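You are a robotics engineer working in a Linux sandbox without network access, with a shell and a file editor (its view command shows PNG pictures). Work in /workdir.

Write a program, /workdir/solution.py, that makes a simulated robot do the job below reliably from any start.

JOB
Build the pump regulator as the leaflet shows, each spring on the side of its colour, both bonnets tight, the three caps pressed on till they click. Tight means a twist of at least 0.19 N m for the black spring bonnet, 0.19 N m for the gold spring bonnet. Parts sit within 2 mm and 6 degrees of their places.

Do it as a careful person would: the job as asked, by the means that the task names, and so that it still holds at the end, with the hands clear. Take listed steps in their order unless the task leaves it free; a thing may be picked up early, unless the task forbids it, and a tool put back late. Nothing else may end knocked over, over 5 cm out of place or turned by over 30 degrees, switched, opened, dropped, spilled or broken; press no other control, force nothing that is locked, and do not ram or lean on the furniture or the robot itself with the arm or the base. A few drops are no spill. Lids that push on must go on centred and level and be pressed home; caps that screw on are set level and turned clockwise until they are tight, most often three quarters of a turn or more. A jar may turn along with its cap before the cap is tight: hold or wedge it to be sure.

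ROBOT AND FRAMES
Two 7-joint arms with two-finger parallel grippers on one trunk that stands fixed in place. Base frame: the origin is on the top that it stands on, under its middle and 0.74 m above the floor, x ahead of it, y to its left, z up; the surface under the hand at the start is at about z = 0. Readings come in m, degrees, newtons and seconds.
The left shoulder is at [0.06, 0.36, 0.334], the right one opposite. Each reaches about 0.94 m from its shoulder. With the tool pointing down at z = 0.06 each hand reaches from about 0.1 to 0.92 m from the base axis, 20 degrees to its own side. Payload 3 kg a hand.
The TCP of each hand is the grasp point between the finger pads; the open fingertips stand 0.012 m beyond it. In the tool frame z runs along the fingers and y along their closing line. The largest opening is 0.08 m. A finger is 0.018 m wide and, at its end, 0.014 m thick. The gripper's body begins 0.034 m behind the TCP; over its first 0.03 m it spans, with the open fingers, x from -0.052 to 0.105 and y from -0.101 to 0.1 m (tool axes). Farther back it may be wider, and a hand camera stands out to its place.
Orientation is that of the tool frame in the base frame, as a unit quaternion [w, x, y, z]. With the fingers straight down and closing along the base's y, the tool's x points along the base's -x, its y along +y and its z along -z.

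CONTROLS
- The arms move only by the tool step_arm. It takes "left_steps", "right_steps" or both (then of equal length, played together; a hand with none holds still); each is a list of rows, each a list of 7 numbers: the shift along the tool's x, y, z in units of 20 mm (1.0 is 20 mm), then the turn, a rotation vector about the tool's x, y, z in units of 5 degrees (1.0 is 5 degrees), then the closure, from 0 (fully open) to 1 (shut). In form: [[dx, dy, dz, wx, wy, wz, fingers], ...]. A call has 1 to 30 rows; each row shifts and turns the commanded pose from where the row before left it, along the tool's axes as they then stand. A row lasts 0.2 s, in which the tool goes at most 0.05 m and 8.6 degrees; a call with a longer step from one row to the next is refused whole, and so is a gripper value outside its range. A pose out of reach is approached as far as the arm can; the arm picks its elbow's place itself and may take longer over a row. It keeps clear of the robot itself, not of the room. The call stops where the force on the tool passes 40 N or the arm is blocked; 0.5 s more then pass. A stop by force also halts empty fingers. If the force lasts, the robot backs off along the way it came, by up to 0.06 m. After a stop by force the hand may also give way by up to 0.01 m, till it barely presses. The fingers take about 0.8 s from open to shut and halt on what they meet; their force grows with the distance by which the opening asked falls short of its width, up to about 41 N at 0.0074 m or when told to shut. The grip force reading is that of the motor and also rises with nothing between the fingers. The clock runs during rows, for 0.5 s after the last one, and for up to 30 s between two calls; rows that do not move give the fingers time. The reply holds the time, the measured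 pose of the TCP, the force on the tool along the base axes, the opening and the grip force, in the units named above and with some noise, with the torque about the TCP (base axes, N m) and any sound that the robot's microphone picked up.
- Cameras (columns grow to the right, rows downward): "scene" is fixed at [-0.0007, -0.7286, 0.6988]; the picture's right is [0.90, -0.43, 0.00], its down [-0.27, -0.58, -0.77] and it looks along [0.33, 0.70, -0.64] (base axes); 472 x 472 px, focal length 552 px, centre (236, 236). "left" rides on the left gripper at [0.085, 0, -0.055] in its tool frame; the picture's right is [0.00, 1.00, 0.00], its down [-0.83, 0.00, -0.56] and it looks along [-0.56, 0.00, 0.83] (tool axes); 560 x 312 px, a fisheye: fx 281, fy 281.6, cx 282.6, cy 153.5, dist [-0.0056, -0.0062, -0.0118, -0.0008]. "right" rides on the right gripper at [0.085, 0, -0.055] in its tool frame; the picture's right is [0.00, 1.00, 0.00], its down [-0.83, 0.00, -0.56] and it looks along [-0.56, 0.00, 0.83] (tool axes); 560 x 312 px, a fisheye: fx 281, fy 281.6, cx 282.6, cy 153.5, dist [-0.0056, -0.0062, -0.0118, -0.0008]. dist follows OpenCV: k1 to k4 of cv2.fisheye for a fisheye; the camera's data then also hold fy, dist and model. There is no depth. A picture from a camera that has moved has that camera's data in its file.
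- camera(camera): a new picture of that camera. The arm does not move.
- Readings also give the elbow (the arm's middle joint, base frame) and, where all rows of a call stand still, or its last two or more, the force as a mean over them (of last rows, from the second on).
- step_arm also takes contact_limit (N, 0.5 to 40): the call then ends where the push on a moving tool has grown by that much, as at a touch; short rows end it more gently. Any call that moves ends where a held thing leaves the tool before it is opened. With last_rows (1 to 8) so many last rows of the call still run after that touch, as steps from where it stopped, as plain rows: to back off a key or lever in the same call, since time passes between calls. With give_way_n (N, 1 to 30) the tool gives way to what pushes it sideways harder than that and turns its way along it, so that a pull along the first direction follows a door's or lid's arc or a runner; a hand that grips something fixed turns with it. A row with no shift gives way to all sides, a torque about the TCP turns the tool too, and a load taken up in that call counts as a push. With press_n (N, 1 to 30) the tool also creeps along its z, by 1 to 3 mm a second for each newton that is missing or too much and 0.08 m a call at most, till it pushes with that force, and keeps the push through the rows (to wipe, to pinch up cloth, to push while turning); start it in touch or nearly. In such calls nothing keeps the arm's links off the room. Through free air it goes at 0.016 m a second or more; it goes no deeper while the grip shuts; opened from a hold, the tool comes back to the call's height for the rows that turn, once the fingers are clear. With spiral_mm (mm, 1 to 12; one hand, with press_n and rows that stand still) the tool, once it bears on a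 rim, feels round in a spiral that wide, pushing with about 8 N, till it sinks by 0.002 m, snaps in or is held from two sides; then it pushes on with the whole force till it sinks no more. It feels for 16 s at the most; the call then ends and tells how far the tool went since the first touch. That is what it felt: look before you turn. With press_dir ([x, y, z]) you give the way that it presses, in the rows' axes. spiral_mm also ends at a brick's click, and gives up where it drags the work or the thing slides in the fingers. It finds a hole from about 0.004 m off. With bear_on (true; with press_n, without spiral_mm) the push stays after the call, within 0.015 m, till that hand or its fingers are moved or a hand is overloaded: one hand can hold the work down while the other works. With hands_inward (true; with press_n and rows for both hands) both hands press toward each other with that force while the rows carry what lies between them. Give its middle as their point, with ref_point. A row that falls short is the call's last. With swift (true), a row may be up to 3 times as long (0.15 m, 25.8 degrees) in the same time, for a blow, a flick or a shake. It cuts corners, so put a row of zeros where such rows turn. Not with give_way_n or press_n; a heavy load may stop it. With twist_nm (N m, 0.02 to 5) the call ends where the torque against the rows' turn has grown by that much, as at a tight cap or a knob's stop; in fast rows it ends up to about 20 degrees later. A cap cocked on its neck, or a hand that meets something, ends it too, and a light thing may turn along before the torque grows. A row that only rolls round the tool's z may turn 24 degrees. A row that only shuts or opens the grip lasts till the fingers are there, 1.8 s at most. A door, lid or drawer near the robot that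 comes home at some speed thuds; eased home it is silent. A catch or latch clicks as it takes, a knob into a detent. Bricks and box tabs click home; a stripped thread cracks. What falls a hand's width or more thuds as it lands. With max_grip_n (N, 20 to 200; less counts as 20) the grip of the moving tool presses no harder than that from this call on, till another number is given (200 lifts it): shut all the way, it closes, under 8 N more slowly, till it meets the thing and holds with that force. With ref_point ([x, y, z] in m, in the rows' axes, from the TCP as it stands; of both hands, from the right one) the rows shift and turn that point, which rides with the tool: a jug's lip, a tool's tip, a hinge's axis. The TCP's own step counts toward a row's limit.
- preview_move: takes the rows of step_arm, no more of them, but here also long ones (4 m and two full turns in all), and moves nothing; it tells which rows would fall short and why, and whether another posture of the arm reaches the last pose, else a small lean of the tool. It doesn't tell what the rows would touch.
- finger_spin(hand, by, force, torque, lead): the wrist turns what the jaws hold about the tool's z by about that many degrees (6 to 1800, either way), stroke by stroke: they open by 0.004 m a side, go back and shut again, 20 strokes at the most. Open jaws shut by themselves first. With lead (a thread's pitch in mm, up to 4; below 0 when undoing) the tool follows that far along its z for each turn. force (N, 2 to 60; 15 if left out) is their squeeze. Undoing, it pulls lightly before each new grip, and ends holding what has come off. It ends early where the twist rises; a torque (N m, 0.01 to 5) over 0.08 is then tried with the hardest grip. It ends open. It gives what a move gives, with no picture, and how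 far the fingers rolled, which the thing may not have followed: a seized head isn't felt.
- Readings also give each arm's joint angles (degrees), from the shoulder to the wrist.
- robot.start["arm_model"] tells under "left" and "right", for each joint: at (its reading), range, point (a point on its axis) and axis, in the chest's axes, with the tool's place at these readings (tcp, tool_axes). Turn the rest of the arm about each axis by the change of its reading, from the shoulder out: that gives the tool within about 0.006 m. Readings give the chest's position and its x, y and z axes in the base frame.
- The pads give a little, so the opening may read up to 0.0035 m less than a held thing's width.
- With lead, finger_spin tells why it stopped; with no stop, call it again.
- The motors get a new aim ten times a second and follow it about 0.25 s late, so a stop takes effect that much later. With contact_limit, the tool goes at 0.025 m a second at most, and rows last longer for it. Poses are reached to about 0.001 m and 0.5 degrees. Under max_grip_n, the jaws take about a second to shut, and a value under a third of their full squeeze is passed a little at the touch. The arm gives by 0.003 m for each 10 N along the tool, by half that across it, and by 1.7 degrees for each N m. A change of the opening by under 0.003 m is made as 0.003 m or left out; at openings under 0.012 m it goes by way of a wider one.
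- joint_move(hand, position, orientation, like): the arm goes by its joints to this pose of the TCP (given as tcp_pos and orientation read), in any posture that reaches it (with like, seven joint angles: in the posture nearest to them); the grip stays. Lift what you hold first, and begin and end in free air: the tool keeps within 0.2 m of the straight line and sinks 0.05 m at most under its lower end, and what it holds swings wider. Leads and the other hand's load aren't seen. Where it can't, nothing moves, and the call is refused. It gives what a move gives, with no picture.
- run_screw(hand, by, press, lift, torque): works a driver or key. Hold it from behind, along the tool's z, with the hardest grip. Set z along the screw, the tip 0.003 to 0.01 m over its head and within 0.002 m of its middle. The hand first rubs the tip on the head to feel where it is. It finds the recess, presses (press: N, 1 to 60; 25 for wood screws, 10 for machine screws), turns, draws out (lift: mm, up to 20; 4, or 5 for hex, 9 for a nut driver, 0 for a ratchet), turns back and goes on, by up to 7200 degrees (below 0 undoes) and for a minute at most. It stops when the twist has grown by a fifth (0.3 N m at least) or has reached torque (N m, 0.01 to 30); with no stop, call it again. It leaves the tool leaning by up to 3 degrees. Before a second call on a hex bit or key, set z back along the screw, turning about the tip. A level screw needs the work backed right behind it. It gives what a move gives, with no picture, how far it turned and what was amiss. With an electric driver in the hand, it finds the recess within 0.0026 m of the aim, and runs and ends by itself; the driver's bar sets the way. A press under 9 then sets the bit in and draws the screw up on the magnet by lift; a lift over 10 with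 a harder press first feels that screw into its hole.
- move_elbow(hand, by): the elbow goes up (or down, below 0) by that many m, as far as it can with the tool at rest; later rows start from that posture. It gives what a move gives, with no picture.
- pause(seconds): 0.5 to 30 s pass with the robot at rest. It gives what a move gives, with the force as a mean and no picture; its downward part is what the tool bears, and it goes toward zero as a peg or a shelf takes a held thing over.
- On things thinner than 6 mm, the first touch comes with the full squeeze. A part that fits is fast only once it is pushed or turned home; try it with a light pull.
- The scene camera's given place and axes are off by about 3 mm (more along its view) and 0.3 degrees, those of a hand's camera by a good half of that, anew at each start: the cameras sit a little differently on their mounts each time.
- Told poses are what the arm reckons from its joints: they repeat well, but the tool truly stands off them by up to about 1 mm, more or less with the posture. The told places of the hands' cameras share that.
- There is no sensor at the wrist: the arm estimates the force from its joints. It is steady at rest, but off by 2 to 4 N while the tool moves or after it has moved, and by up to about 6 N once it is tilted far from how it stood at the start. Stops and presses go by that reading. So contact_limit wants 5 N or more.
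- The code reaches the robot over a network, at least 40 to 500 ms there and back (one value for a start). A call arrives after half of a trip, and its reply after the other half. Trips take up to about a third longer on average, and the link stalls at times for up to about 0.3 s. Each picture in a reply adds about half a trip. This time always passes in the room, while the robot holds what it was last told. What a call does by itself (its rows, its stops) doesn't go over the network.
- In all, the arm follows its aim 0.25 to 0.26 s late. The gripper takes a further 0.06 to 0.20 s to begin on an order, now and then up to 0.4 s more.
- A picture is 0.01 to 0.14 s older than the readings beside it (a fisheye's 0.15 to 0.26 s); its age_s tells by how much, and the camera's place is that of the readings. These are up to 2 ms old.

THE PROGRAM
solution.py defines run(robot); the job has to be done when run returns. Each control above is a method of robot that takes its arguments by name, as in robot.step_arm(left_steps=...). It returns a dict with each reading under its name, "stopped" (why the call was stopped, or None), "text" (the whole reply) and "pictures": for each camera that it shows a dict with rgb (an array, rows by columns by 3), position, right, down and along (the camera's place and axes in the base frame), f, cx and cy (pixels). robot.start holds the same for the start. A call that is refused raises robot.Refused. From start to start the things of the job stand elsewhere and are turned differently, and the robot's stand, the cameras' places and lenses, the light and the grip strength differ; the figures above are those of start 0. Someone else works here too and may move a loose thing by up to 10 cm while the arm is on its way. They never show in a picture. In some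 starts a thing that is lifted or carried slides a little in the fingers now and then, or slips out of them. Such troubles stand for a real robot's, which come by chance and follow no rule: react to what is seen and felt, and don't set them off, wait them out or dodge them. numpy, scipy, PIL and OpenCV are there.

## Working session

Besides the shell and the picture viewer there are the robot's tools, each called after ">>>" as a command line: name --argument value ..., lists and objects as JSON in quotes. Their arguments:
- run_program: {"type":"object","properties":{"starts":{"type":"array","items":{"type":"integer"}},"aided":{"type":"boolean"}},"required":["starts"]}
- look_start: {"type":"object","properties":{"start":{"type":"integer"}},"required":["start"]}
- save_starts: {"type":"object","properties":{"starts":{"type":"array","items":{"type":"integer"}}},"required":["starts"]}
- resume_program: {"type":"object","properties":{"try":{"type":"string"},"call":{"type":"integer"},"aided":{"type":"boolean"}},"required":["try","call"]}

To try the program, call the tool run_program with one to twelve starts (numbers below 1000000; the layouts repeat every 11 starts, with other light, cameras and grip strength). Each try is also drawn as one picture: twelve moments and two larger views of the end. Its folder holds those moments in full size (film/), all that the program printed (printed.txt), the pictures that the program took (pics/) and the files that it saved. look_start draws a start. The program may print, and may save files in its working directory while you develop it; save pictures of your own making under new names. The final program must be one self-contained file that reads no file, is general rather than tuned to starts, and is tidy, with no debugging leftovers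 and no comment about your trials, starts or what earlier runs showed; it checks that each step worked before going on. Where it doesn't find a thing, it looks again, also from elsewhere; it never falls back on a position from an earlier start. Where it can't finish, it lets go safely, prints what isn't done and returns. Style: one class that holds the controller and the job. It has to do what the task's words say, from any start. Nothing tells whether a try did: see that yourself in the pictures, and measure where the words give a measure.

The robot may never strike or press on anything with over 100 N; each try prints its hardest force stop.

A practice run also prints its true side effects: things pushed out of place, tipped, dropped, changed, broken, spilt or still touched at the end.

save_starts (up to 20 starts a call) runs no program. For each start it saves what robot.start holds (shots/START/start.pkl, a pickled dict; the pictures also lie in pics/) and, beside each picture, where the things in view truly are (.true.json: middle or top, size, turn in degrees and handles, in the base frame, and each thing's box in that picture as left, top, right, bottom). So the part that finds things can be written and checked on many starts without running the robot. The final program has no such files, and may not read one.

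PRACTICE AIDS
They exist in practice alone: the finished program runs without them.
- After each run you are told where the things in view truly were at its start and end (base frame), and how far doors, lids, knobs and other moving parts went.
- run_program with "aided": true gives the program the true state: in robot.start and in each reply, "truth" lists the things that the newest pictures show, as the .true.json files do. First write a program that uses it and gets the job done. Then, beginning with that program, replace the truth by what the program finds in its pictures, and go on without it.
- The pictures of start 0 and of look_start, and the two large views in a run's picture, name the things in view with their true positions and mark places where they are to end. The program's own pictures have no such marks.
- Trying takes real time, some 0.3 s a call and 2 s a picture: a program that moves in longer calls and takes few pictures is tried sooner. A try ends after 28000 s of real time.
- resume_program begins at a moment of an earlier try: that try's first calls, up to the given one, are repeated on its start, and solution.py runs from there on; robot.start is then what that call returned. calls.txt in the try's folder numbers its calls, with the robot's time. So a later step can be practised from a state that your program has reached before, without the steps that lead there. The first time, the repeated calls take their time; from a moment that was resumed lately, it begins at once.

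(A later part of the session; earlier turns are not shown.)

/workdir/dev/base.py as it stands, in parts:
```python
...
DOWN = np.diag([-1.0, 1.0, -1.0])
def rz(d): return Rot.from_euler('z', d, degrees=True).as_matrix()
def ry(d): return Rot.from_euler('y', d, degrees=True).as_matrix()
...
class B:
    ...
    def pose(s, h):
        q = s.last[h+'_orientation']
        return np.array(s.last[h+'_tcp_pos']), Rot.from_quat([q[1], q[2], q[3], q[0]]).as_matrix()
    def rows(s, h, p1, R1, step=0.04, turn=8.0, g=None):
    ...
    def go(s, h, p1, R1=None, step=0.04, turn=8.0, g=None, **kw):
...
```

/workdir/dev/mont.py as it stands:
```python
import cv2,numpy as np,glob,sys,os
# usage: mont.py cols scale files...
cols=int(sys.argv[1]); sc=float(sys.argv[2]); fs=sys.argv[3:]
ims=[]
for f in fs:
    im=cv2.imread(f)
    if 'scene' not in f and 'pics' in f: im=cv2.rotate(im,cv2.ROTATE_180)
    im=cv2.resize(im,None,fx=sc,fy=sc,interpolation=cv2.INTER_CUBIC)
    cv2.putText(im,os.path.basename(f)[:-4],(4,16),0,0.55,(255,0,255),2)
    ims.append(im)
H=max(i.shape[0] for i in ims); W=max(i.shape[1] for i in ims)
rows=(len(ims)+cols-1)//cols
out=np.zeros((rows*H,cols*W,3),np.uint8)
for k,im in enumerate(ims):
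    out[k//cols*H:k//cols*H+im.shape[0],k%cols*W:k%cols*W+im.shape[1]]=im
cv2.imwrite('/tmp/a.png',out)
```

```bash
cd /workdir; grep '^go' runs/004_start9/printed.txt | cut -c1-150; python3 dev/mont.py 3 1.2 $(ls runs/004_start9/pics/*.png | grep -v /000_ | head -12)
```

```text
go right [ 0.3  -0.6   0.33] err [ 0.1 -0.8 -0.2] 0.2 F [-0.6, 0.0, -0.1] w 0.0799 None [] t 1.9
go left [0.4  0.   0.36] err [-0.3  1.  -0.8] 0.16 F [2.1, -0.7, -1.0] w 0.0799 None [] t 3.8
go left [0.3997 0.001  0.3592] err [ 0.4 -0.3  0. ] 0.16 F [2.1, -0.7, -1.0] w 0.0799 None [] t 4.8
go left [ 0.3735 -0.04    0.2068] err [-0.8989 -1.      1.0258] 0.16 F [-2.1, 0.8, 0.1] w 0.0799 None [] t 6.6
go left [ 0.3735 -0.04    0.2068] err [ 0.5011  0.3    -0.0742] 0.17 F [-2.8, -0.5, 1.1] w 0.0799 None [] t 7.6
go left [ 0.374  -0.0397  0.2067] err [0. 0. 0.] 0.0 F [-2.8, -0.6, 1.0] w 0.0799 None [] t 9.0
go left [ 0.374 -0.04   0.16 ] err [-0.3329  0.2    -0.2   ] 0.35 F [-1.6, 0.7, -0.2] w 0.0799 None [] t 10.2
go left [ 0.374  -0.04    0.0968] err [-0.4329  0.     -0.317 ] 0.57 F [-1.3, -0.1, 0.5] w 0.0799 None [] t 11.6
go left [ 0.3736 -0.04    0.16  ] err [0.5 0.8 0.8] 0.27 F [-1.3, 0.2, -1.1] w 0.0799 None [] t 13.2
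go left [ 0.3166 -0.04    0.16  ] err [-0.3985 -1.3    -0.1   ] 0.25 F [2.6, 0.5, -1.1] w 0.0799 None [] t 15.2
go left [ 0.3166 -0.04    0.1251] err [ 0.3015  0.6    -0.2056] 0.17 F [0.3, 1.7, 1.2] w 0.0799 None [] t 16.2
go left [ 0.3169 -0.0394  0.16  ] err [0.  0.4 0. ] 0.11 F [1.4, 2.4, 0.1] w 0.0799 None [] t 17.8
go left [0.3815 0.071  0.16  ] err [ 0.4651  0.     -0.1   ] 0.29 F [-0.2, 1.3, -2.8] w 0.0799 None [] t 19.4
go left [0.3815 0.071  0.0806] err [ 0.3651 -0.5     0.765 ] 0.47 F [1.1, 1.4, -0.5] w 0.0799 None [] t 20.6
go left [0.3819 0.0705 0.16  ] err [-0.5  0.3 -0.2] 0.0 F [1.7, 0.2, -1.2] w 0.0799 None [] t 22.2
go left [0.2545 0.025  0.16  ] err [-0.0349 -0.3     0.4   ] 0.35 F [0.7, 2.9, -0.8] w 0.0799 None [] t 23.8
go left [0.2545 0.025  0.0806] err [ 0.4651 -0.1    -0.335 ] 0.56 F [0.6, 1.1, -0.4] w 0.0799 None [] t 25.0
go left [0.255  0.0249 0.16  ] err [-0.6  0.1 -0.3] 0.28 F [0.4, 0.5, -0.9] w 0.0799 None [] t 26.6
go left [0.4232 0.2374 0.16  ] err [ 0.6717 -0.2764  0.2   ] 0.2 F [-0.4, 0.7, -0.3] w 0.0799 None [] t 29.9
go left [0.4232 0.2374 0.0808] err [ 0.3717  0.0236 -0.0919] 0.15 F [0.5, 1.6, 2.3] w 0.0799 None [] t 31.9
go left [0.4236 0.2374 0.16  ] err [ 0.2 -0.3 -0.1] 0.28 F [0.2, 0.3, -2.4] w 0.0799 None [] t 34.1
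go left [0.463 0.233 0.16 ] err [-0.0329 -0.6     0.2   ] 0.24 F [-3.1, -0.3, 0.2] w 0.0799 None [] t 37.3
go left [0.463  0.233  0.0668] err [-0.2329  1.2     0.283 ] 0.39 F [-0.2, -0.6, 1.2] w 0.0799 None [] t 38.7
go left [0.4628 0.2342 0.16  ] err [-0.5 -0.5 -0.3] 0.35 F [-1.0, -1.0, -1.0] w 0.0799 None [] t 40.5
go left [0.161  0.1605 0.16  ] err [70.3    16.5925  1.    ] 22.33 F [2.2, 0.4, -1.0] w 0.0799 None [] t 43.8
go left [0.161  0.1605 0.0493] err [ 70.1     15.7925 110.3787] 22.53 F [2.5, -0.1, -1.4] w 0.0799 None [] t 44.8
go left [0.2311 0.1763 0.16  ] err [ 0.1  0.  -0.2] 0.09 F [2.5, -0.2, -1.5] w 0.0799 None [] t 46.2
go left [0.114  0.1825 0.16  ] err [117.2     -6.2075  -0.3   ] 22.17 F [1.9, 0.5, -0.8] w 0.0799 None [] t 47.2
go left [0.114  0.1825 0.0493] err [117.4     -6.1075 110.4787] 22.17 F [1.1, 0.7, -0.8] w 0.0799 None [] t 48.2
go left [0.2314 0.1764 0.16  ] err [-0.1 -0.1 -0.3] 0.0 F [1.0, 0.8, -0.9] w 0.0799 None [] t 49.6
go left [0.421  0.0334 0.16  ] err [-129.5      97.9561   -0.3   ] 15.17 F [-2.8, 1.1, -1.1] w 0.0799 None [] t 50.8
go left [0.421  0.0334 0.0728] err [ 0.4    -0.4439 -0.0919] 0.18 F [-1.9, 1.9, 0.9] w 0.0799 None [] t 53.4
go left [0.4 0.4 0.3] err [-1.1  0.6  0.5] 0.34 F [1.2, -0.8, -0.2] w 0.0799 None [] t 57.0
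go right [ 0.3    -0.6006  0.3295] err [ 0.1  0.  -0.1] 0.11 F [-2.0, -0.2, 0.8] w 0.0799 None [] t 58.0
go right [ 0.4497 -0.3468  0.16  ] err [ 0.9888 -0.7908  0.6   ] 0.35 F [-1.2, -0.3, 0.5] w 0.0799 None [] t 60.7
go right [ 0.4497 -0.3468  0.0808] err [-0.8112  0.7092 -0.2919] 0.48 F [-0.7, 0.3, 1.3] w 0.0799 None [] t 62.0
go right [ 0.4489 -0.3461  0.16  ] err [ 0.9 -0.2  0.1] 0.3 F [-1.1, 0.1, 0.6] w 0.0799 None [] t 63.7
go right [ 0.491 -0.343  0.16 ] err [-0.2329  0.6    -0.2   ] 0.17 F [-2.4, -1.4, 0.5] w 0.0799 None [] t 66.5
go right [ 0.491  -0.343   0.0668] err [ 0.0671 -0.1    -0.017 ] 0.32 F [-0.6, -0.8, 1.5] w 0.0799 None [] t 67.9
go right [ 0.4911 -0.3431  0.16  ] err [-0.4  0.   0.1] 0.25 F [0.5, -0.3, 0.9] w 0.0799 None [] t 69.7
go right [ 0.2935 -0.261   0.16  ] err [ 35.1075 -15.3      0.8   ] 8.17 F [-0.1, -0.7, 0.2] w 0.0799 None [] t 72.3
go right [ 0.2935 -0.261   0.0493] err [ 35.2075 -15.6    109.4787] 8.17 F [0.3, -0.3, 1.1] w 0.0799 None [] t 73.3
go right [ 0.3287 -0.2766  0.16  ] err [ 0.1  0.3 -0.2] 0.0 F [-0.1, -0.7, 0.9] w 0.0799 None [] t 74.8
go right [ 0.173  -0.2245  0.16  ] err [155.6    -51.9349  -0.6   ] 90.18 F [0.1, -0.5, 1.2] w 0.0799 None [] t 75.8
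go right [ 0.173  -0.2245  0.0836] err [155.7    -51.9349  75.765 ] 90.18 F [0.1, -0.7, 1.2] w 0.0799 None [] t 76.8
go right [ 0.3287 -0.2764  0.16  ] err [0.1 0.1 0.5] 0.0 F [0.0, -0.7, 1.3] w 0.0799 None [] t 78.2
go right [ 0.13   -0.1345  0.16  ] err [ 198.7    -141.8925    0.3   ] 90.18 F [0.1, -0.8, 1.5] w 0.0799 None [] t 79.2
go right [ 0.13   -0.1345  0.0493] err [ 198.8    -141.8925  111.0787] 90.18 F [-0.1, -0.7, 1.3] w 0.0799 None [] t 80.2
go right [ 0.3288 -0.2764  0.1604] err [-0.1  0.   0. ] 0.0 F [0.1, -0.7, 1.3] w 0.0799 None [] t 81.6
go right [ 0.159  -0.0455  0.16  ] err [ 169.7    -230.8925    0.4   ] 90.18 F [0.0, -0.7, 1.2] w 0.0799 None [] t 82.6
go right [ 0.159  -0.0455  0.0593] err [ 168.8    -229.8925  100.2787] 89.81 F [-0.7, -0.1, 1.1] w 0.0799 None [] t 83.6
```

View /tmp/a.png

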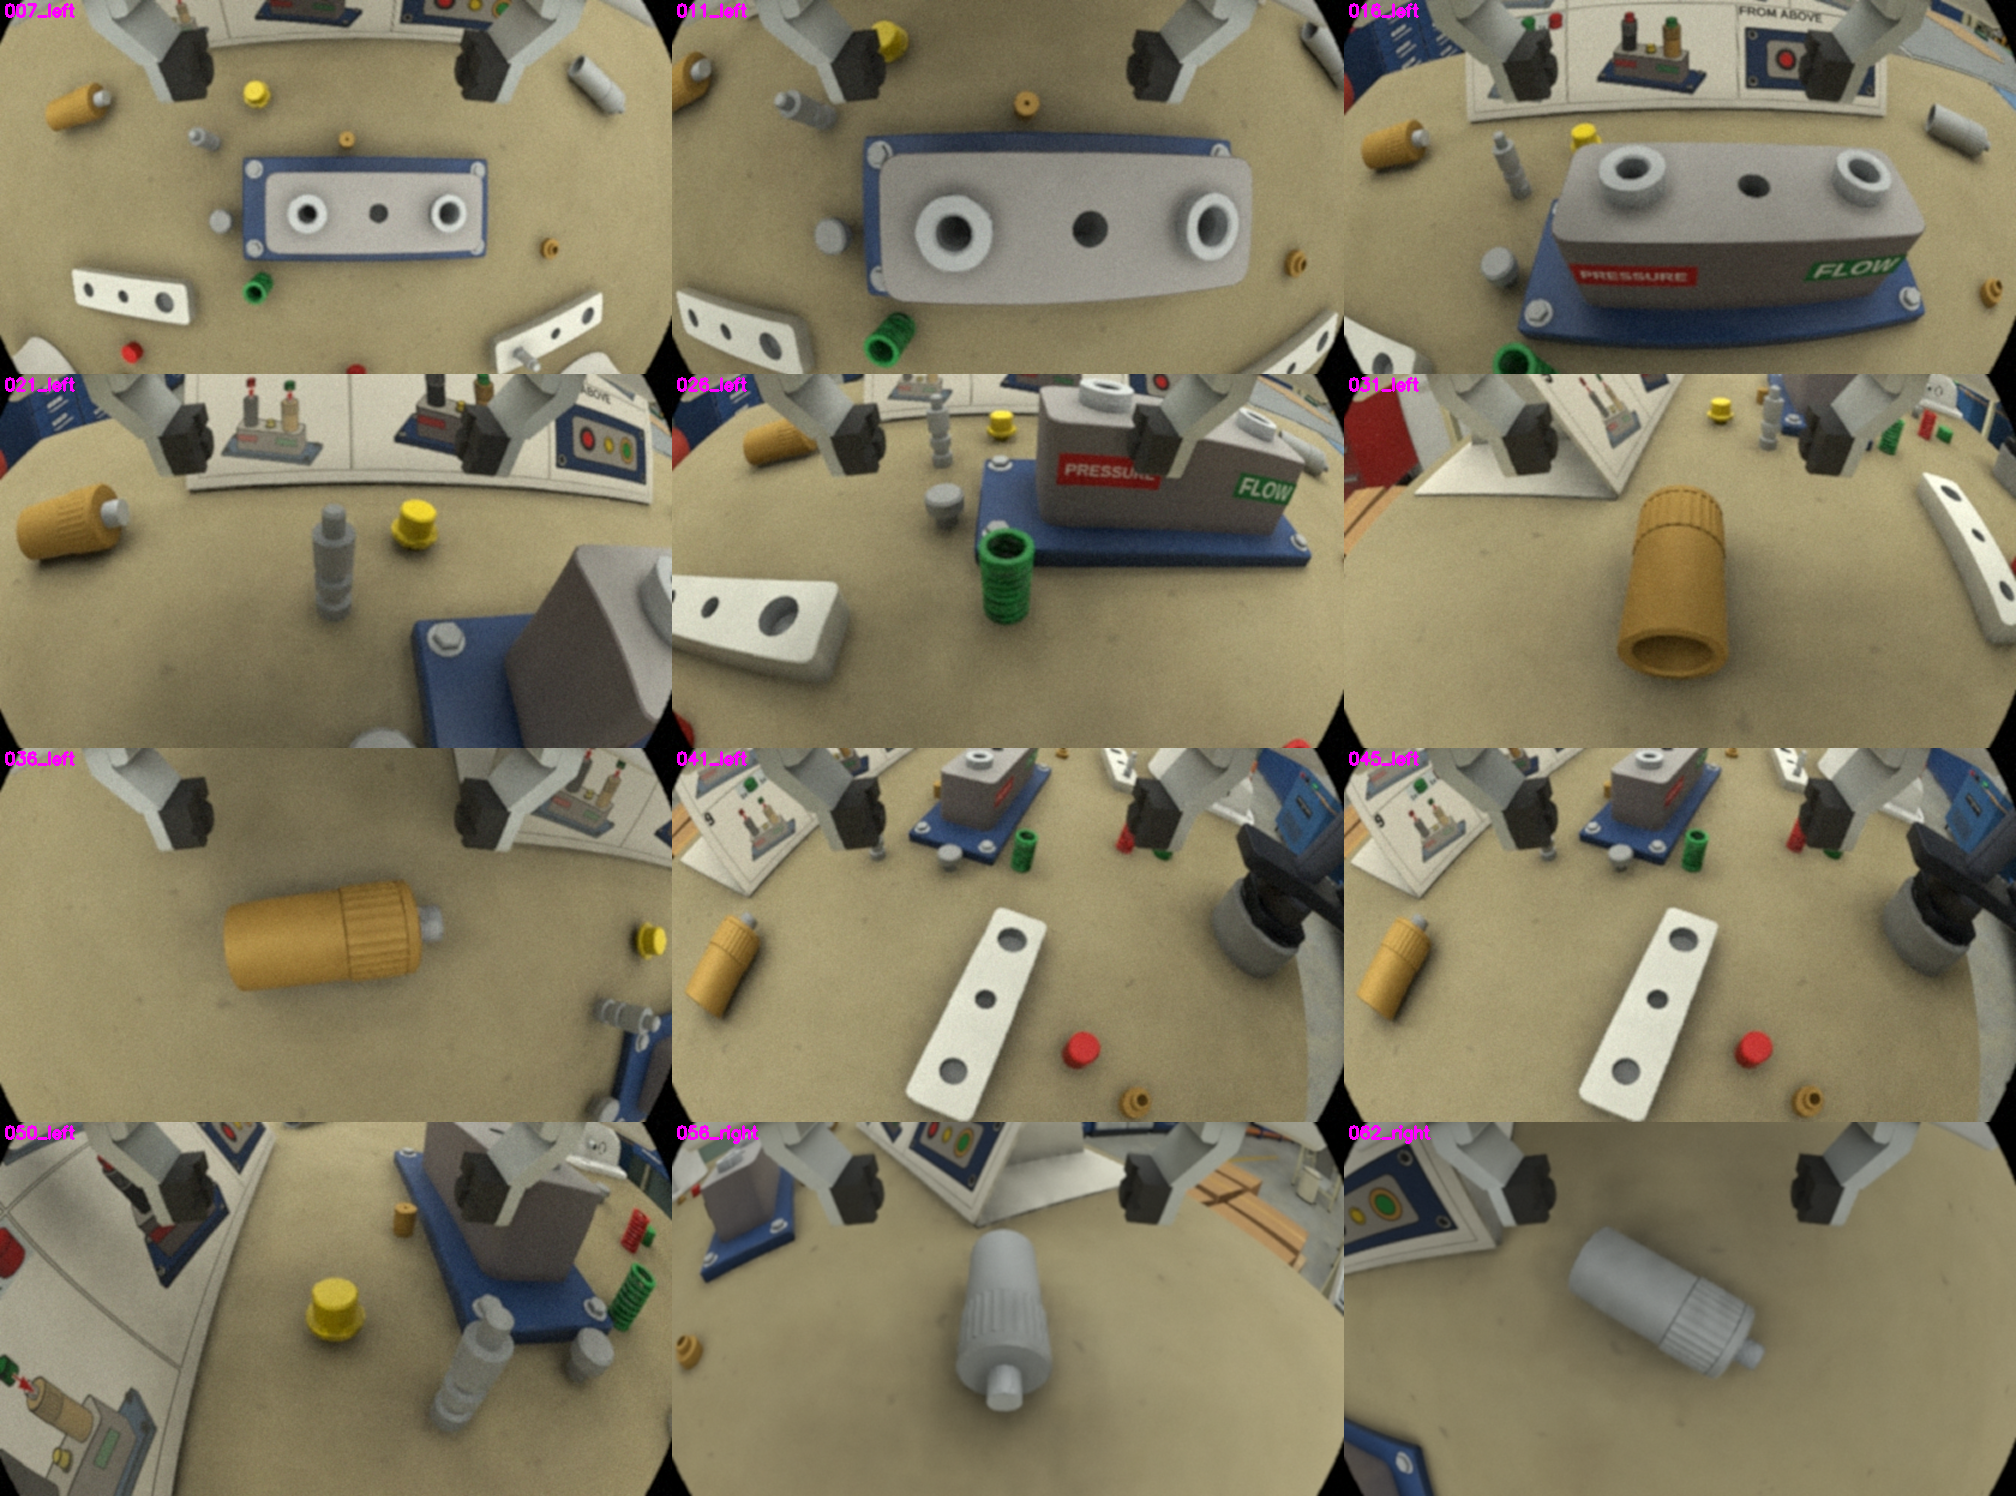

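View /workdir/runs/004_start9/film.png

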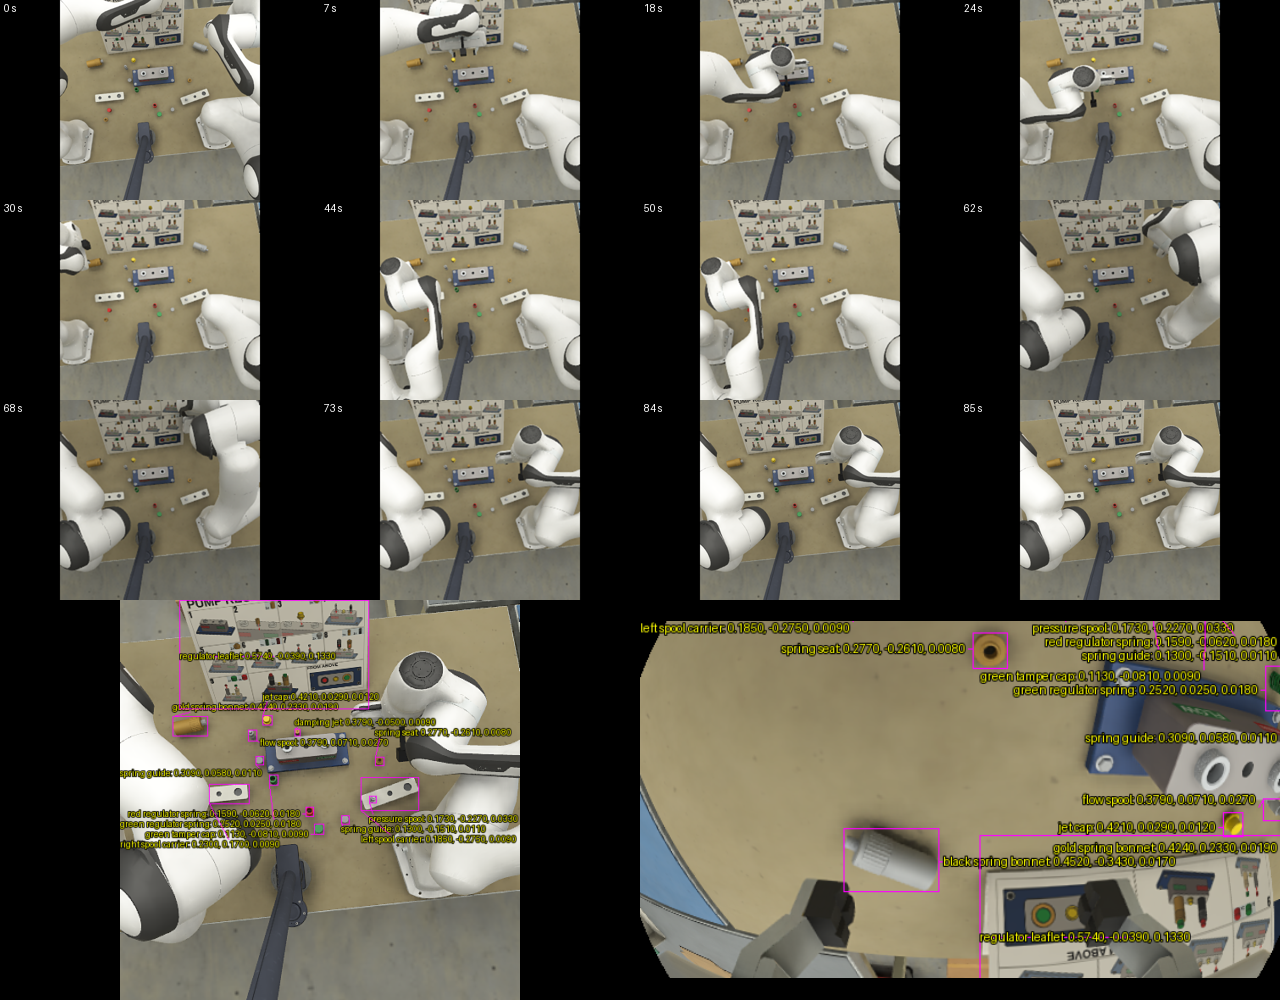

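```bash
cd /workdir; cat > dev/kin.py <<'EOF'
import numpy as np
from scipy.spatial.transform import Rotation as Rot
class Kin:
    def __init__(s, start, h):
        m = start['arm_model'][h]; c = np.array(start['chest position'])
        s.at = np.radians(m['at']); s.lim = np.radians(m['range'])
        s.pt = np.array(m['point']) + c; s.ax = np.array(m['axis']); s.ax /= np.linalg.norm(s.ax, axis=1)[:, None]
        s.tcp = np.array(m['tcp']) + c; s.R0 = Rot.from_matrix(np.array(m['tool_axes']).T).as_matrix()
    def fk(s, q):
        q = np.atleast_2d(q); n = len(q)
        R = np.tile(np.eye(3), (n, 1, 1)); t = np.zeros((n, 3)); P = []; A = []
        for j in range(7):
            P.append(R @ s.pt[j] + t); A.append(R @ s.ax[j])
            Rj = Rot.from_rotvec(np.outer(q[:, j] - s.at[j], s.ax[j])).as_matrix()
            R = R @ Rj; t = P[-1] - R @ s.pt[j]
        return R @ s.tcp + t, R @ s.R0, np.stack(P, 1), np.stack(A, 1)
    def ik(s, p, R, q, it=80):
        q = np.atleast_2d(q).copy()
        for _ in range(it):
            tp, tR, P, A = s.fk(q)
            e = np.concatenate([p - tp, 0.3*Rot.from_matrix(R @ tR.transpose(0, 2, 1)).as_rotvec()], 1)
            J = np.concatenate([np.cross(A, tp[:, None] - P), 0.3*A], 2).transpose(0, 2, 1)
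            dq = (J.transpose(0, 2, 1) @ np.linalg.solve(J @ J.transpose(0, 2, 1) + 1e-4*np.eye(6), e[..., None]))[..., 0]
            dq *= np.minimum(1, 0.3/(np.abs(dq).max(1, keepdims=True)+1e-9))
            q = np.clip(q + dq, s.lim[:, 0]+0.05, s.lim[:, 1]-0.05)
        return q, np.linalg.norm(e, axis=1)
EOF
cat > /tmp/t.py <<'EOF'
import sys,pickle; sys.path.insert(0,'/workdir/dev')
from kin import *; from base import *
d=pickle.load(open('/workdir/shots/2/start.pkl','rb'))
for h in ('left','right'):
    k=Kin(d,h)
    for s in range(11):
        e=pickle.load(open(f'/workdir/shots/{s}/start.pkl','rb'))
        print(h,(k.fk(np.radians(e[h+'_joint angles']))[0][0]-e[h+'_tcp_pos'])*1000)
    tp,tR,P,A=k.fk(np.zeros(7)); print(tp,tR,P,A)
k=Kin(d,'left')
rng=np.random.default_rng(0)
np.set_printoptions(precision=0,suppress=True,linewidth=150)
for p in ([0.023,0.205,0.015],[0.198,0.535,0.02],[0.089,0.244,0.015]):
  for yaw in (0,90,180,270):
    q,e=k.ik(np.array(p),rz(yaw)@DOWN,rng.uniform(k.lim[:,0],k.lim[:,1],(60,7)))
    q=q[e<1e-3]; q=q[(np.abs(q[:,2])<1.5)&(np.abs(q[:,0])<2.8)]
    print(p,yaw,len(q)); print(np.degrees(q[np.argsort(np.abs(q[:,2]))[:3]]))
EOF
python3 /tmp/t.py
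```

```text
left [ 0.3149  1.0783 -0.4513]
left [-0.2105 -0.8817  0.5126]
left [-0.3    -0.0061 -0.4551]
left [ 0.6241 -0.0048  0.3548]
left [-0.2703  0.069  -0.4253]
left [ 0.4396 -0.1315 -0.0126]
left [ 0.1236 -0.1951  0.6538]
left [ 0.177   0.1155 -0.0993]
left [-0.0019  0.0892 -0.5569]
left [0.6859 0.4419 0.4289]
left [0.2079 0.4942 0.1424]
[[-0.0277  0.3599  1.2411]] [[[ 1.     -0.      0.    ]
  [ 0.      1.      0.0001]
  [-0.     -0.0001  1.    ]]] [[[ 0.0601  0.3599  0.3341]
  [ 0.0601  0.3599  0.3341]
  [ 0.0601  0.3599  0.6502]
  [ 0.1427  0.3599  0.6501]
  [ 0.0602  0.3599  1.0341]
  [ 0.0602  0.3599  1.0341]
  [-0.0278  0.36    1.1411]]] [[[ 0.      0.     -1.    ]
  [ 0.0001  1.      0.    ]
  [-0.0001 -0.     -1.    ]
  [ 0.0001  1.     -0.    ]
  [ 0.     -0.0001 -1.    ]
  [ 0.      1.     -0.0001]
  [-0.     -0.0001 -1.    ]]]
right [-0.2901 -0.0275  0.1583]
right [ 0.1154  0.4133 -0.0562]
right [-0.252   0.1636 -0.0115]
right [ 0.2191 -0.5365  0.3195]
right [ 0.1404 -0.3851  0.1327]
right [ 0.2769 -0.1826  0.3592]
right [ 0.1239 -0.5486  0.0474]
right [0.2806 0.0096 0.1111]
right [0.4712 0.0973 0.5042]
right [-0.0899 -0.2544 -0.0047]
right [0.0246 0.3747 0.2916]
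[[-0.0279 -0.3602  1.2411]] [[[ 1.     -0.0002 -0.    ]
  [ 0.0002  1.      0.0001]
  [ 0.     -0.0001  1.    ]]] [[[ 0.0601 -0.3601  0.3341]
  [ 0.0601 -0.3601  0.3341]
  [ 0.0601 -0.3601  0.6501]
  [ 0.1426 -0.3601  0.6501]
  [ 0.0601 -0.3601  1.0341]
  [ 0.0601 -0.3601  1.0341]
  [-0.028  -0.3602  1.1411]]] [[[ 0.      0.      1.    ]
  [-0.      1.      0.    ]
  [-0.      0.      1.    ]
  [-0.0001  1.     -0.    ]
  [-0.      0.      1.    ]
  [-0.0002  1.     -0.    ]
  [-0.      0.0001  1.    ]]]
[0.023, 0.205, 0.015] 0 10
[[ 117.   18.   -3.  165.  161.    3.  -47.]
 [  90.   18.    3.  165. -161.    3. -106.]
 [  78.   18.    8.  167. -150.    5. -124.]]
[0.023, 0.205, 0.015] 90 2
[[117.  18.  -3. 165. 161.   3.  43.]
 [117.  18.  -3. 165. 161.   3.  43.]]
[0.023, 0.205, 0.015] 180 6
[[  90.   18.    3.  165. -161.    3.   74.]
 [ 131.   18.   -9.  167.  148.    5. -206.]
 [ 131.   18.   -9.  167.  148.    5. -206.]]
[0.023, 0.205, 0.015] 270 3
[[  84.   18.    5.  166. -155.    4. -206.]
 [  84.   18.    5.  166. -155.    4. -206.]
 [ 132.   18.  -10.  167.  148.    5. -115.]]
[0.198, 0.535, 0.02] 0 5
[[ -42.   19.    7.  160.  133.   -3. -169.]
 [ -55.   20.   -7.  156. -151.   -5.   90.]
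 [ -89.   17.   14.  165. -114.    5.   38.]]
[0.198, 0.535, 0.02] 90 13
[[ -37.   18.    4.  161.  126.   -1.  -70.]
 [ -53.   20.   -5.  154. -161.   -6. -167.]
 [ -53.   20.   -5.  154. -161.   -6. -167.]]
[0.198, 0.535, 0.02] 180 12
[[ -33.   17.    1.  162.  122.   -0.   25.]
 [ -70.   17.   -1.  162. -123.   -0. -128.]
 [ -70.   18.   -1.  162. -123.   -1. -128.]]
[0.198, 0.535, 0.02] 270 6
[[ -33.   17.    0.  163.  122.   -0.  116.]
 [ -33.   17.    0.  163.  122.   -0.  116.]
 [ -53.   20.   -5.  154. -161.   -6.   13.]]
[0.089, 0.244, 0.015] 0 0
[]
[0.089, 0.244, 0.015] 90 0
[]
[0.089, 0.244, 0.015] 180 0
[]
[0.089, 0.244, 0.015] 270 0
[]
```

```bash
cd /workdir; cat dev/base.py dev/kin.py > solution.py; cat >> solution.py <<'EOF'
def quat(R):
    x, y, z, w = Rot.from_matrix(R).as_quat(); return [float(w), float(x), float(y), float(z)]
def run(robot):
    b = B(robot)
    def pv(h, way):
        p0, R0 = b.pose(h); rows = []
        for p1, R1 in way:
            rows.append([float(v) for v in list(R0.T @ (np.array(p1)-p0)/0.02) + list(np.degrees(Rot.from_matrix(R0.T@R1).as_rotvec())/5) + [0]])
            p0, R0 = np.array(p1), R1
        t = time.time()
        r = robot.preview_move(**{h+'_steps': rows})
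        print('PV', h, way[-1][0], r['text'], list(r.keys()))
    def jm(h, p, R, like=None):
        try:
            t0 = b.last['t']
            b.last = robot.joint_move(hand=h, position=[float(v) for v in p], orientation=quat(R), **({'like': like} if like else {}))
            print('JM', h, p, b.last[h+'_tcp_pos'], b.last[h+'_joint angles'], b.last['t']-t0, b.last['stopped'], b.last['text'].split('\n')[0], b.last['text'].split('\n')[-1])
        except robot.Refused as e:
            print('JM refused', h, p, e)
    def view(h, tgt, yaw, tilt, dist):
        R = rz(yaw) @ ry(-tilt) @ DOWN
        along = R @ np.array([-0.563, 0, 0.826])
        p = np.array(tgt) - dist*along - R @ np.array([0.085, 0, -0.055])
        b.go(h, p, R)
        r = robot.camera(camera=h)
    b.go('left', [0.35, 0.55, 0.35], DOWN)
    b.go('right', [0.38, -0.2, 0.3], DOWN)
    for yaw in (0, 45, 90, 135, 180):
        pv('right', [([0.3, 0.1, 0.2], rz(yaw)@DOWN), ([0.1, 0.2, 0.2], rz(yaw)@DOWN), ([0.023, 0.205, 0.15], rz(yaw)@DOWN), ([0.023, 0.205, 0.012], rz(yaw)@DOWN)])
    for yaw in (90, 180):
        pv('right', [([0.3, 0.1, 0.2], rz(yaw)@DOWN), ([0.1, 0.2, 0.2], rz(yaw)@DOWN), ([0.089, 0.244, 0.15], rz(yaw)@DOWN), ([0.089, 0.244, 0.012], rz(yaw)@DOWN)])
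    for yaw in (0, 90, 180):
        pv('right', [([0.3, -0.1, 0.15], rz(yaw)@DOWN), ([0.118, 0.007, 0.1], rz(yaw)@DOWN), ([0.118, 0.007, 0.012], rz(yaw)@DOWN)])
    pv('left', [([0.198, 0.535, 0.2], DOWN), ([0.198, 0.535, 0.02], DOWN)])
    jm('left', [0.198, 0.535, 0.1], rz(90)@DOWN, [-37, 18, 4, 161, 126, -1, -70])
    robot.camera(camera='scene')
    b.go('left', [0.198, 0.535, 0.06]); print(b.last['left_joint angles'])
    b.go('left', [0.198, 0.535, 0.1]); print(b.last['left_joint angles'])
    jm('left', [0.35, 0.55, 0.35], DOWN, [0, -20, 0, 135, 0, 60, 0])
    jm('left', [0.023, 0.205, 0.1], rz(90)@DOWN, [117, 18, -3, 165, 161, 3, 43])
    robot.camera(camera='scene')
    jm('left', [0.35, 0.55, 0.35], DOWN, [0, -20, 0, 135, 0, 60, 0])
    # post
    view('right', [0.0, 0.0, 0.1], 130, 20, 0.35)
    view('right', [0.0, 0.0, 0.3], 130, 50, 0.35)
    b.go('right', [0.4, -0.25, 0.3], rz(90)@DOWN)
    b.go('left', [0.33, 0.15, 0.3], DOWN)
    view('right', [0.33, 0.15, 0.35], 90, 56, 0.25)
    b.go('left', [0.33, 0.15, 0.3], rz(-90)@DOWN)
    robot.camera(camera='right')
    b.go('left', [0.33, 0.15, 0.3], rz(-90)@DOWN, g=0.75)
    robot.camera(camera='right')
    b.go('left', [0.33, 0.15, 0.3], rz(-180)@DOWN)
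    robot.camera(camera='right')
    robot.camera(camera='left')
EOF
```

```text
(no output)
```

>>> run_program --starts '[2]'

```text
start 2: the program ran to its end; ended at 46 s after 36 calls; force stops 0; side effects: none; picture: runs/005_start2/film.png
truly, at the start (base frame, m): pressure spool middle [0.23, -0.06, 0.033], turned -90.0 degrees; spring seat middle [0.088, 0.141, 0.008], turned 130.0 degrees; red regulator spring middle [0.285, -0.186, 0.018], turned -39.0 degrees; spring guide middle [0.425, -0.199, 0.011], turned 77.0 degrees; flow spool middle [0.084, 0.208, 0.027], turned -162.0 degrees; spring seat middle [0.205, 0.194, 0.008], turned -112.0 degrees; green regulator spring middle [0.198, 0.535, 0.018], turned 116.0 degrees; spring guide middle [0.382, 0.195, 0.011], turned 126.0 degrees; damping jet middle [0.263, 0.042, 0.009], turned 145.0 degrees; black spring bonnet middle [0.328, -0.052, 0.017], turned -137.0 degrees; red tamper cap middle [0.023, 0.205, 0.009], turned 101.0 degrees; gold spring bonnet middle [0.411, 0.423, 0.019], turned -17.0 degrees; green tamper cap middle [0.256, 0.193, 0.009], turned 107.0 degrees; jet cap middle [0.133, 0.244, 0.012], turned -94.0 degrees; regulator leaflet middle [0.564, 0.136, 0.133], turned -92.0 degrees; right spool carrier middle [0.23, 0.37, 0.009], turned -90.0 degrees
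truly, at the end (base frame, m): pressure spool middle [0.23, -0.06, 0.033], turned -90.0 degrees; spring seat middle [0.088, 0.141, 0.008], turned 130.0 degrees; red regulator spring middle [0.285, -0.186, 0.018], turned -39.0 degrees; spring guide middle [0.425, -0.199, 0.011], turned 77.0 degrees; flow spool middle [0.084, 0.208, 0.027], turned -162.0 degrees; spring seat middle [0.205, 0.194, 0.008], turned -112.0 degrees; green regulator spring middle [0.198, 0.535, 0.018], turned 116.0 degrees; spring guide middle [0.382, 0.195, 0.011], turned 126.0 degrees; damping jet middle [0.263, 0.042, 0.009], turned 145.0 degrees; black spring bonnet middle [0.328, -0.052, 0.017], turned -137.0 degrees; red tamper cap middle [0.023, 0.205, 0.009], turned 101.0 degrees; gold spring bonnet middle [0.411, 0.423, 0.019], turned -17.0 degrees; green tamper cap middle [0.256, 0.193, 0.009], turned 107.0 degrees; jet cap middle [0.133, 0.244, 0.012], turned -94.0 degrees; regulator leaflet middle [0.564, 0.136, 0.133], turned -92.0 degrees; right spool carrier middle [0.23, 0.37, 0.009], turned -90.0 degrees
ould meet the robot's body; short by 0.056 m and 0.0 degrees; no clear posture reaches the last pose from here; it does with the tool turned by [-21.0, 21.0, 0.0] degrees about the base axes) ['stopped', 'text', 'right hand would fall short', 'pictures']
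PV right [0.118, 0.007, 0.012] right hand would fall short: row 1, 2, 3 (row 1: the arm would meet the robot's body; short by 0.058 m and 53.0 degrees; another posture of the arm reaches the last pose) ['stopped', 'text', 'right hand would fall short', 'pictures']
PV left [0.198, 0.535, 0.02] left hand would fall short: row 1, 2 (row 1: the arm would meet the robot's body; short by 0.033 m and 0.0 degrees; another posture of the arm reaches the last pose) ['stopped', 'text', 'left hand would fall short', 'pictures']
JM left [0.198, 0.535, 0.1] [0.1985, 0.5352, 0.1] [-103.7, 7.5, 58.7, 157.3, 160.5, -19.8, -116.7] 8.9 None t: 13.3 chest axes: [[1.0, 0.0, 0.0], [0.0, 1.0, 0.0], [0.0, 0.0, 1.0]]
go left [0.198 0.535 0.06 ] err [-0.8 -0.4  0.1] 0.3 F [1.3, 1.5, -0.3] w 0.08 None [] t 14.9
[-79.1, 13.3, 40.0, 159.9, 139.4, -13.0, -89.7]
go left [0.198 0.535 0.1  ] err [-0.1  0.2  0.5] 0.61 F [0.5, 1.1, 0.2] w 0.08 None [] t 16.0
[-106.2, 7.5, 62.0, 157.7, 158.9, -19.9, -114.5]
JM left [0.35, 0.55, 0.35] [0.3497, 0.5501, 0.3498] [-13.9, -39.1, -17.3, 150.7, -11.5, 67.6, -22.9] 5.100000000000001 None t: 21.1 chest axes: [[1.0, 0.0, 0.0], [0.0, 1.0, 0.0], [0.0, 0.0, 1.0]]
JM refused left [0.023, 0.205, 0.1] it found no way there; nothing moved
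JM left [0.35, 0.55, 0.35] [0.3498, 0.55, 0.3498] [-13.9, -39.1, -17.3, 150.7, -11.5, 67.6, -22.9] 1.6999999999999993 None t: 22.8 chest axes: [[1.0, 0.0, 0.0], [0.0, 1.0, 0.0], [0.0, 0.0, 1.0]]
go right [ 0.1191 -0.142   0.2817] err [33.9532 -6.6064  1.8413] 17.13 F [0.5, 1.1, -1.2] w 0.08 None [] t 26.8
go right [ 0.1616 -0.1925  0.3646] err [ -8.4681  43.9494 -81.1413] 35.6 F [0.4, 1.1, -1.0] w 0.08 None [] t 28.2
go right [ 0.4  -0.25  0.3 ] err [0.2 0.8 0.5] 0.23 F [-3.3, 0.5, 0.2] w 0.08 None [] t 30.8
go left [0.33 0.15 0.3 ] err [-1.3 -0.4 -1.3] 0.47 F [0.9, 1.3, 0.5] w 0.08 None [] t 33.8
go right [ 0.33   -0.0068  0.3885] err [-0.4    -0.1258  0.5011] 0.27 F [-1.1, 0.7, -2.7] w 0.08 None [] t 36.2
go left [0.33 0.15 0.3 ] err [0.1 0.1 0.2] 0.47 F [1.1, 0.1, 0.0] w 0.08 None [] t 39.9
go left [0.33 0.15 0.3 ] err [0.3 0.3 0.2] 0.36 F [1.2, 0.3, -0.1] w 0.0196 None [] t 41.8
go left [0.33 0.15 0.3 ] err [ 0.4 -0.3  0. ] 0.36 F [0.8, 0.9, 0.4] w 0.0196 None [] t 45.4
```

```bash
cd /workdir; grep '^PV' runs/005_start2/printed.txt | sed 's/\[.stopped.*//' | head -11; python3 dev/mont.py 3 1.1 $(ls runs/005_start2/pics/*.png | grep -v /000_ | head -12)
```

```text
PV right [0.023, 0.205, 0.012] right hand would fall short: row 2, 3, 4 (row 2: the arm would meet the other arm; short by 0.055 m and 0.0 degrees; no clear posture reaches the last pose from here) 
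PV right [0.023, 0.205, 0.012] right hand would fall short: row 2, 3, 4 (row 2: the arm would meet the other arm; short by 0.096 m and 0.0 degrees; no clear posture reaches the last pose from here; it does with the tool turned by [21.0, 21.0, 0.0] degrees about the base axes) 
PV right [0.023, 0.205, 0.012] right hand would fall short: row 2, 3, 4 (row 2: the arm would meet the other arm; short by 0.043 m and 0.0 degrees; another posture of the arm reaches the last pose) 
PV right [0.023, 0.205, 0.012] right hand would fall short: row 2, 3, 4 (row 2: the arm would meet the other arm; short by 0.043 m and 0.0 degrees; no clear posture reaches the last pose from here; it does with the tool turned by [30.0, 0.0, 0.0] degrees about the base axes) 
PV right [0.023, 0.205, 0.012] right hand would fall short: row 1, 2, 3, 4 (row 1: the arm would meet the robot's body; short by 0.125 m and 69.0 degrees; no clear posture reaches the last pose from here) 
PV right [0.089, 0.244, 0.012] right hand would fall short: row 2, 3, 4 (row 2: the arm would meet the other arm; short by 0.043 m and 0.0 degrees; no clear posture reaches the last pose from here) 
PV right [0.089, 0.244, 0.012] right hand would fall short: row 1, 2, 3, 4 (row 1: the arm would meet the robot's body; short by 0.125 m and 69.0 degrees; no clear posture reaches the last pose from here) 
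PV right [0.118, 0.007, 0.012] right hand would fall short: row 3 (row 3: the arm would meet the robot's body; short by 0.07 m and 0.0 degrees; no clear posture reaches the last pose from here; it does with the tool turned by [0.0, 15.0, 0.0] degrees about the base axes) 
PV right [0.118, 0.007, 0.012] right hand would fall short: row 3 (row 3: the arm would meet the robot's body; short by 0.056 m and 0.0 degrees; no clear posture reaches the last pose from here; it does with the tool turned by [-21.0, 21.0, 0.0] degrees about the base axes) 
PV right [0.118, 0.007, 0.012] right hand would fall short: row 1, 2, 3 (row 1: the arm would meet the robot's body; short by 0.058 m and 53.0 degrees; another posture of the arm reaches the last pose) 
PV left [0.198, 0.535, 0.02] left hand would fall short: row 1, 2 (row 1: the arm would meet the robot's body; short by 0.033 m and 0.0 degrees; another posture of the arm reaches the last pose) 
```

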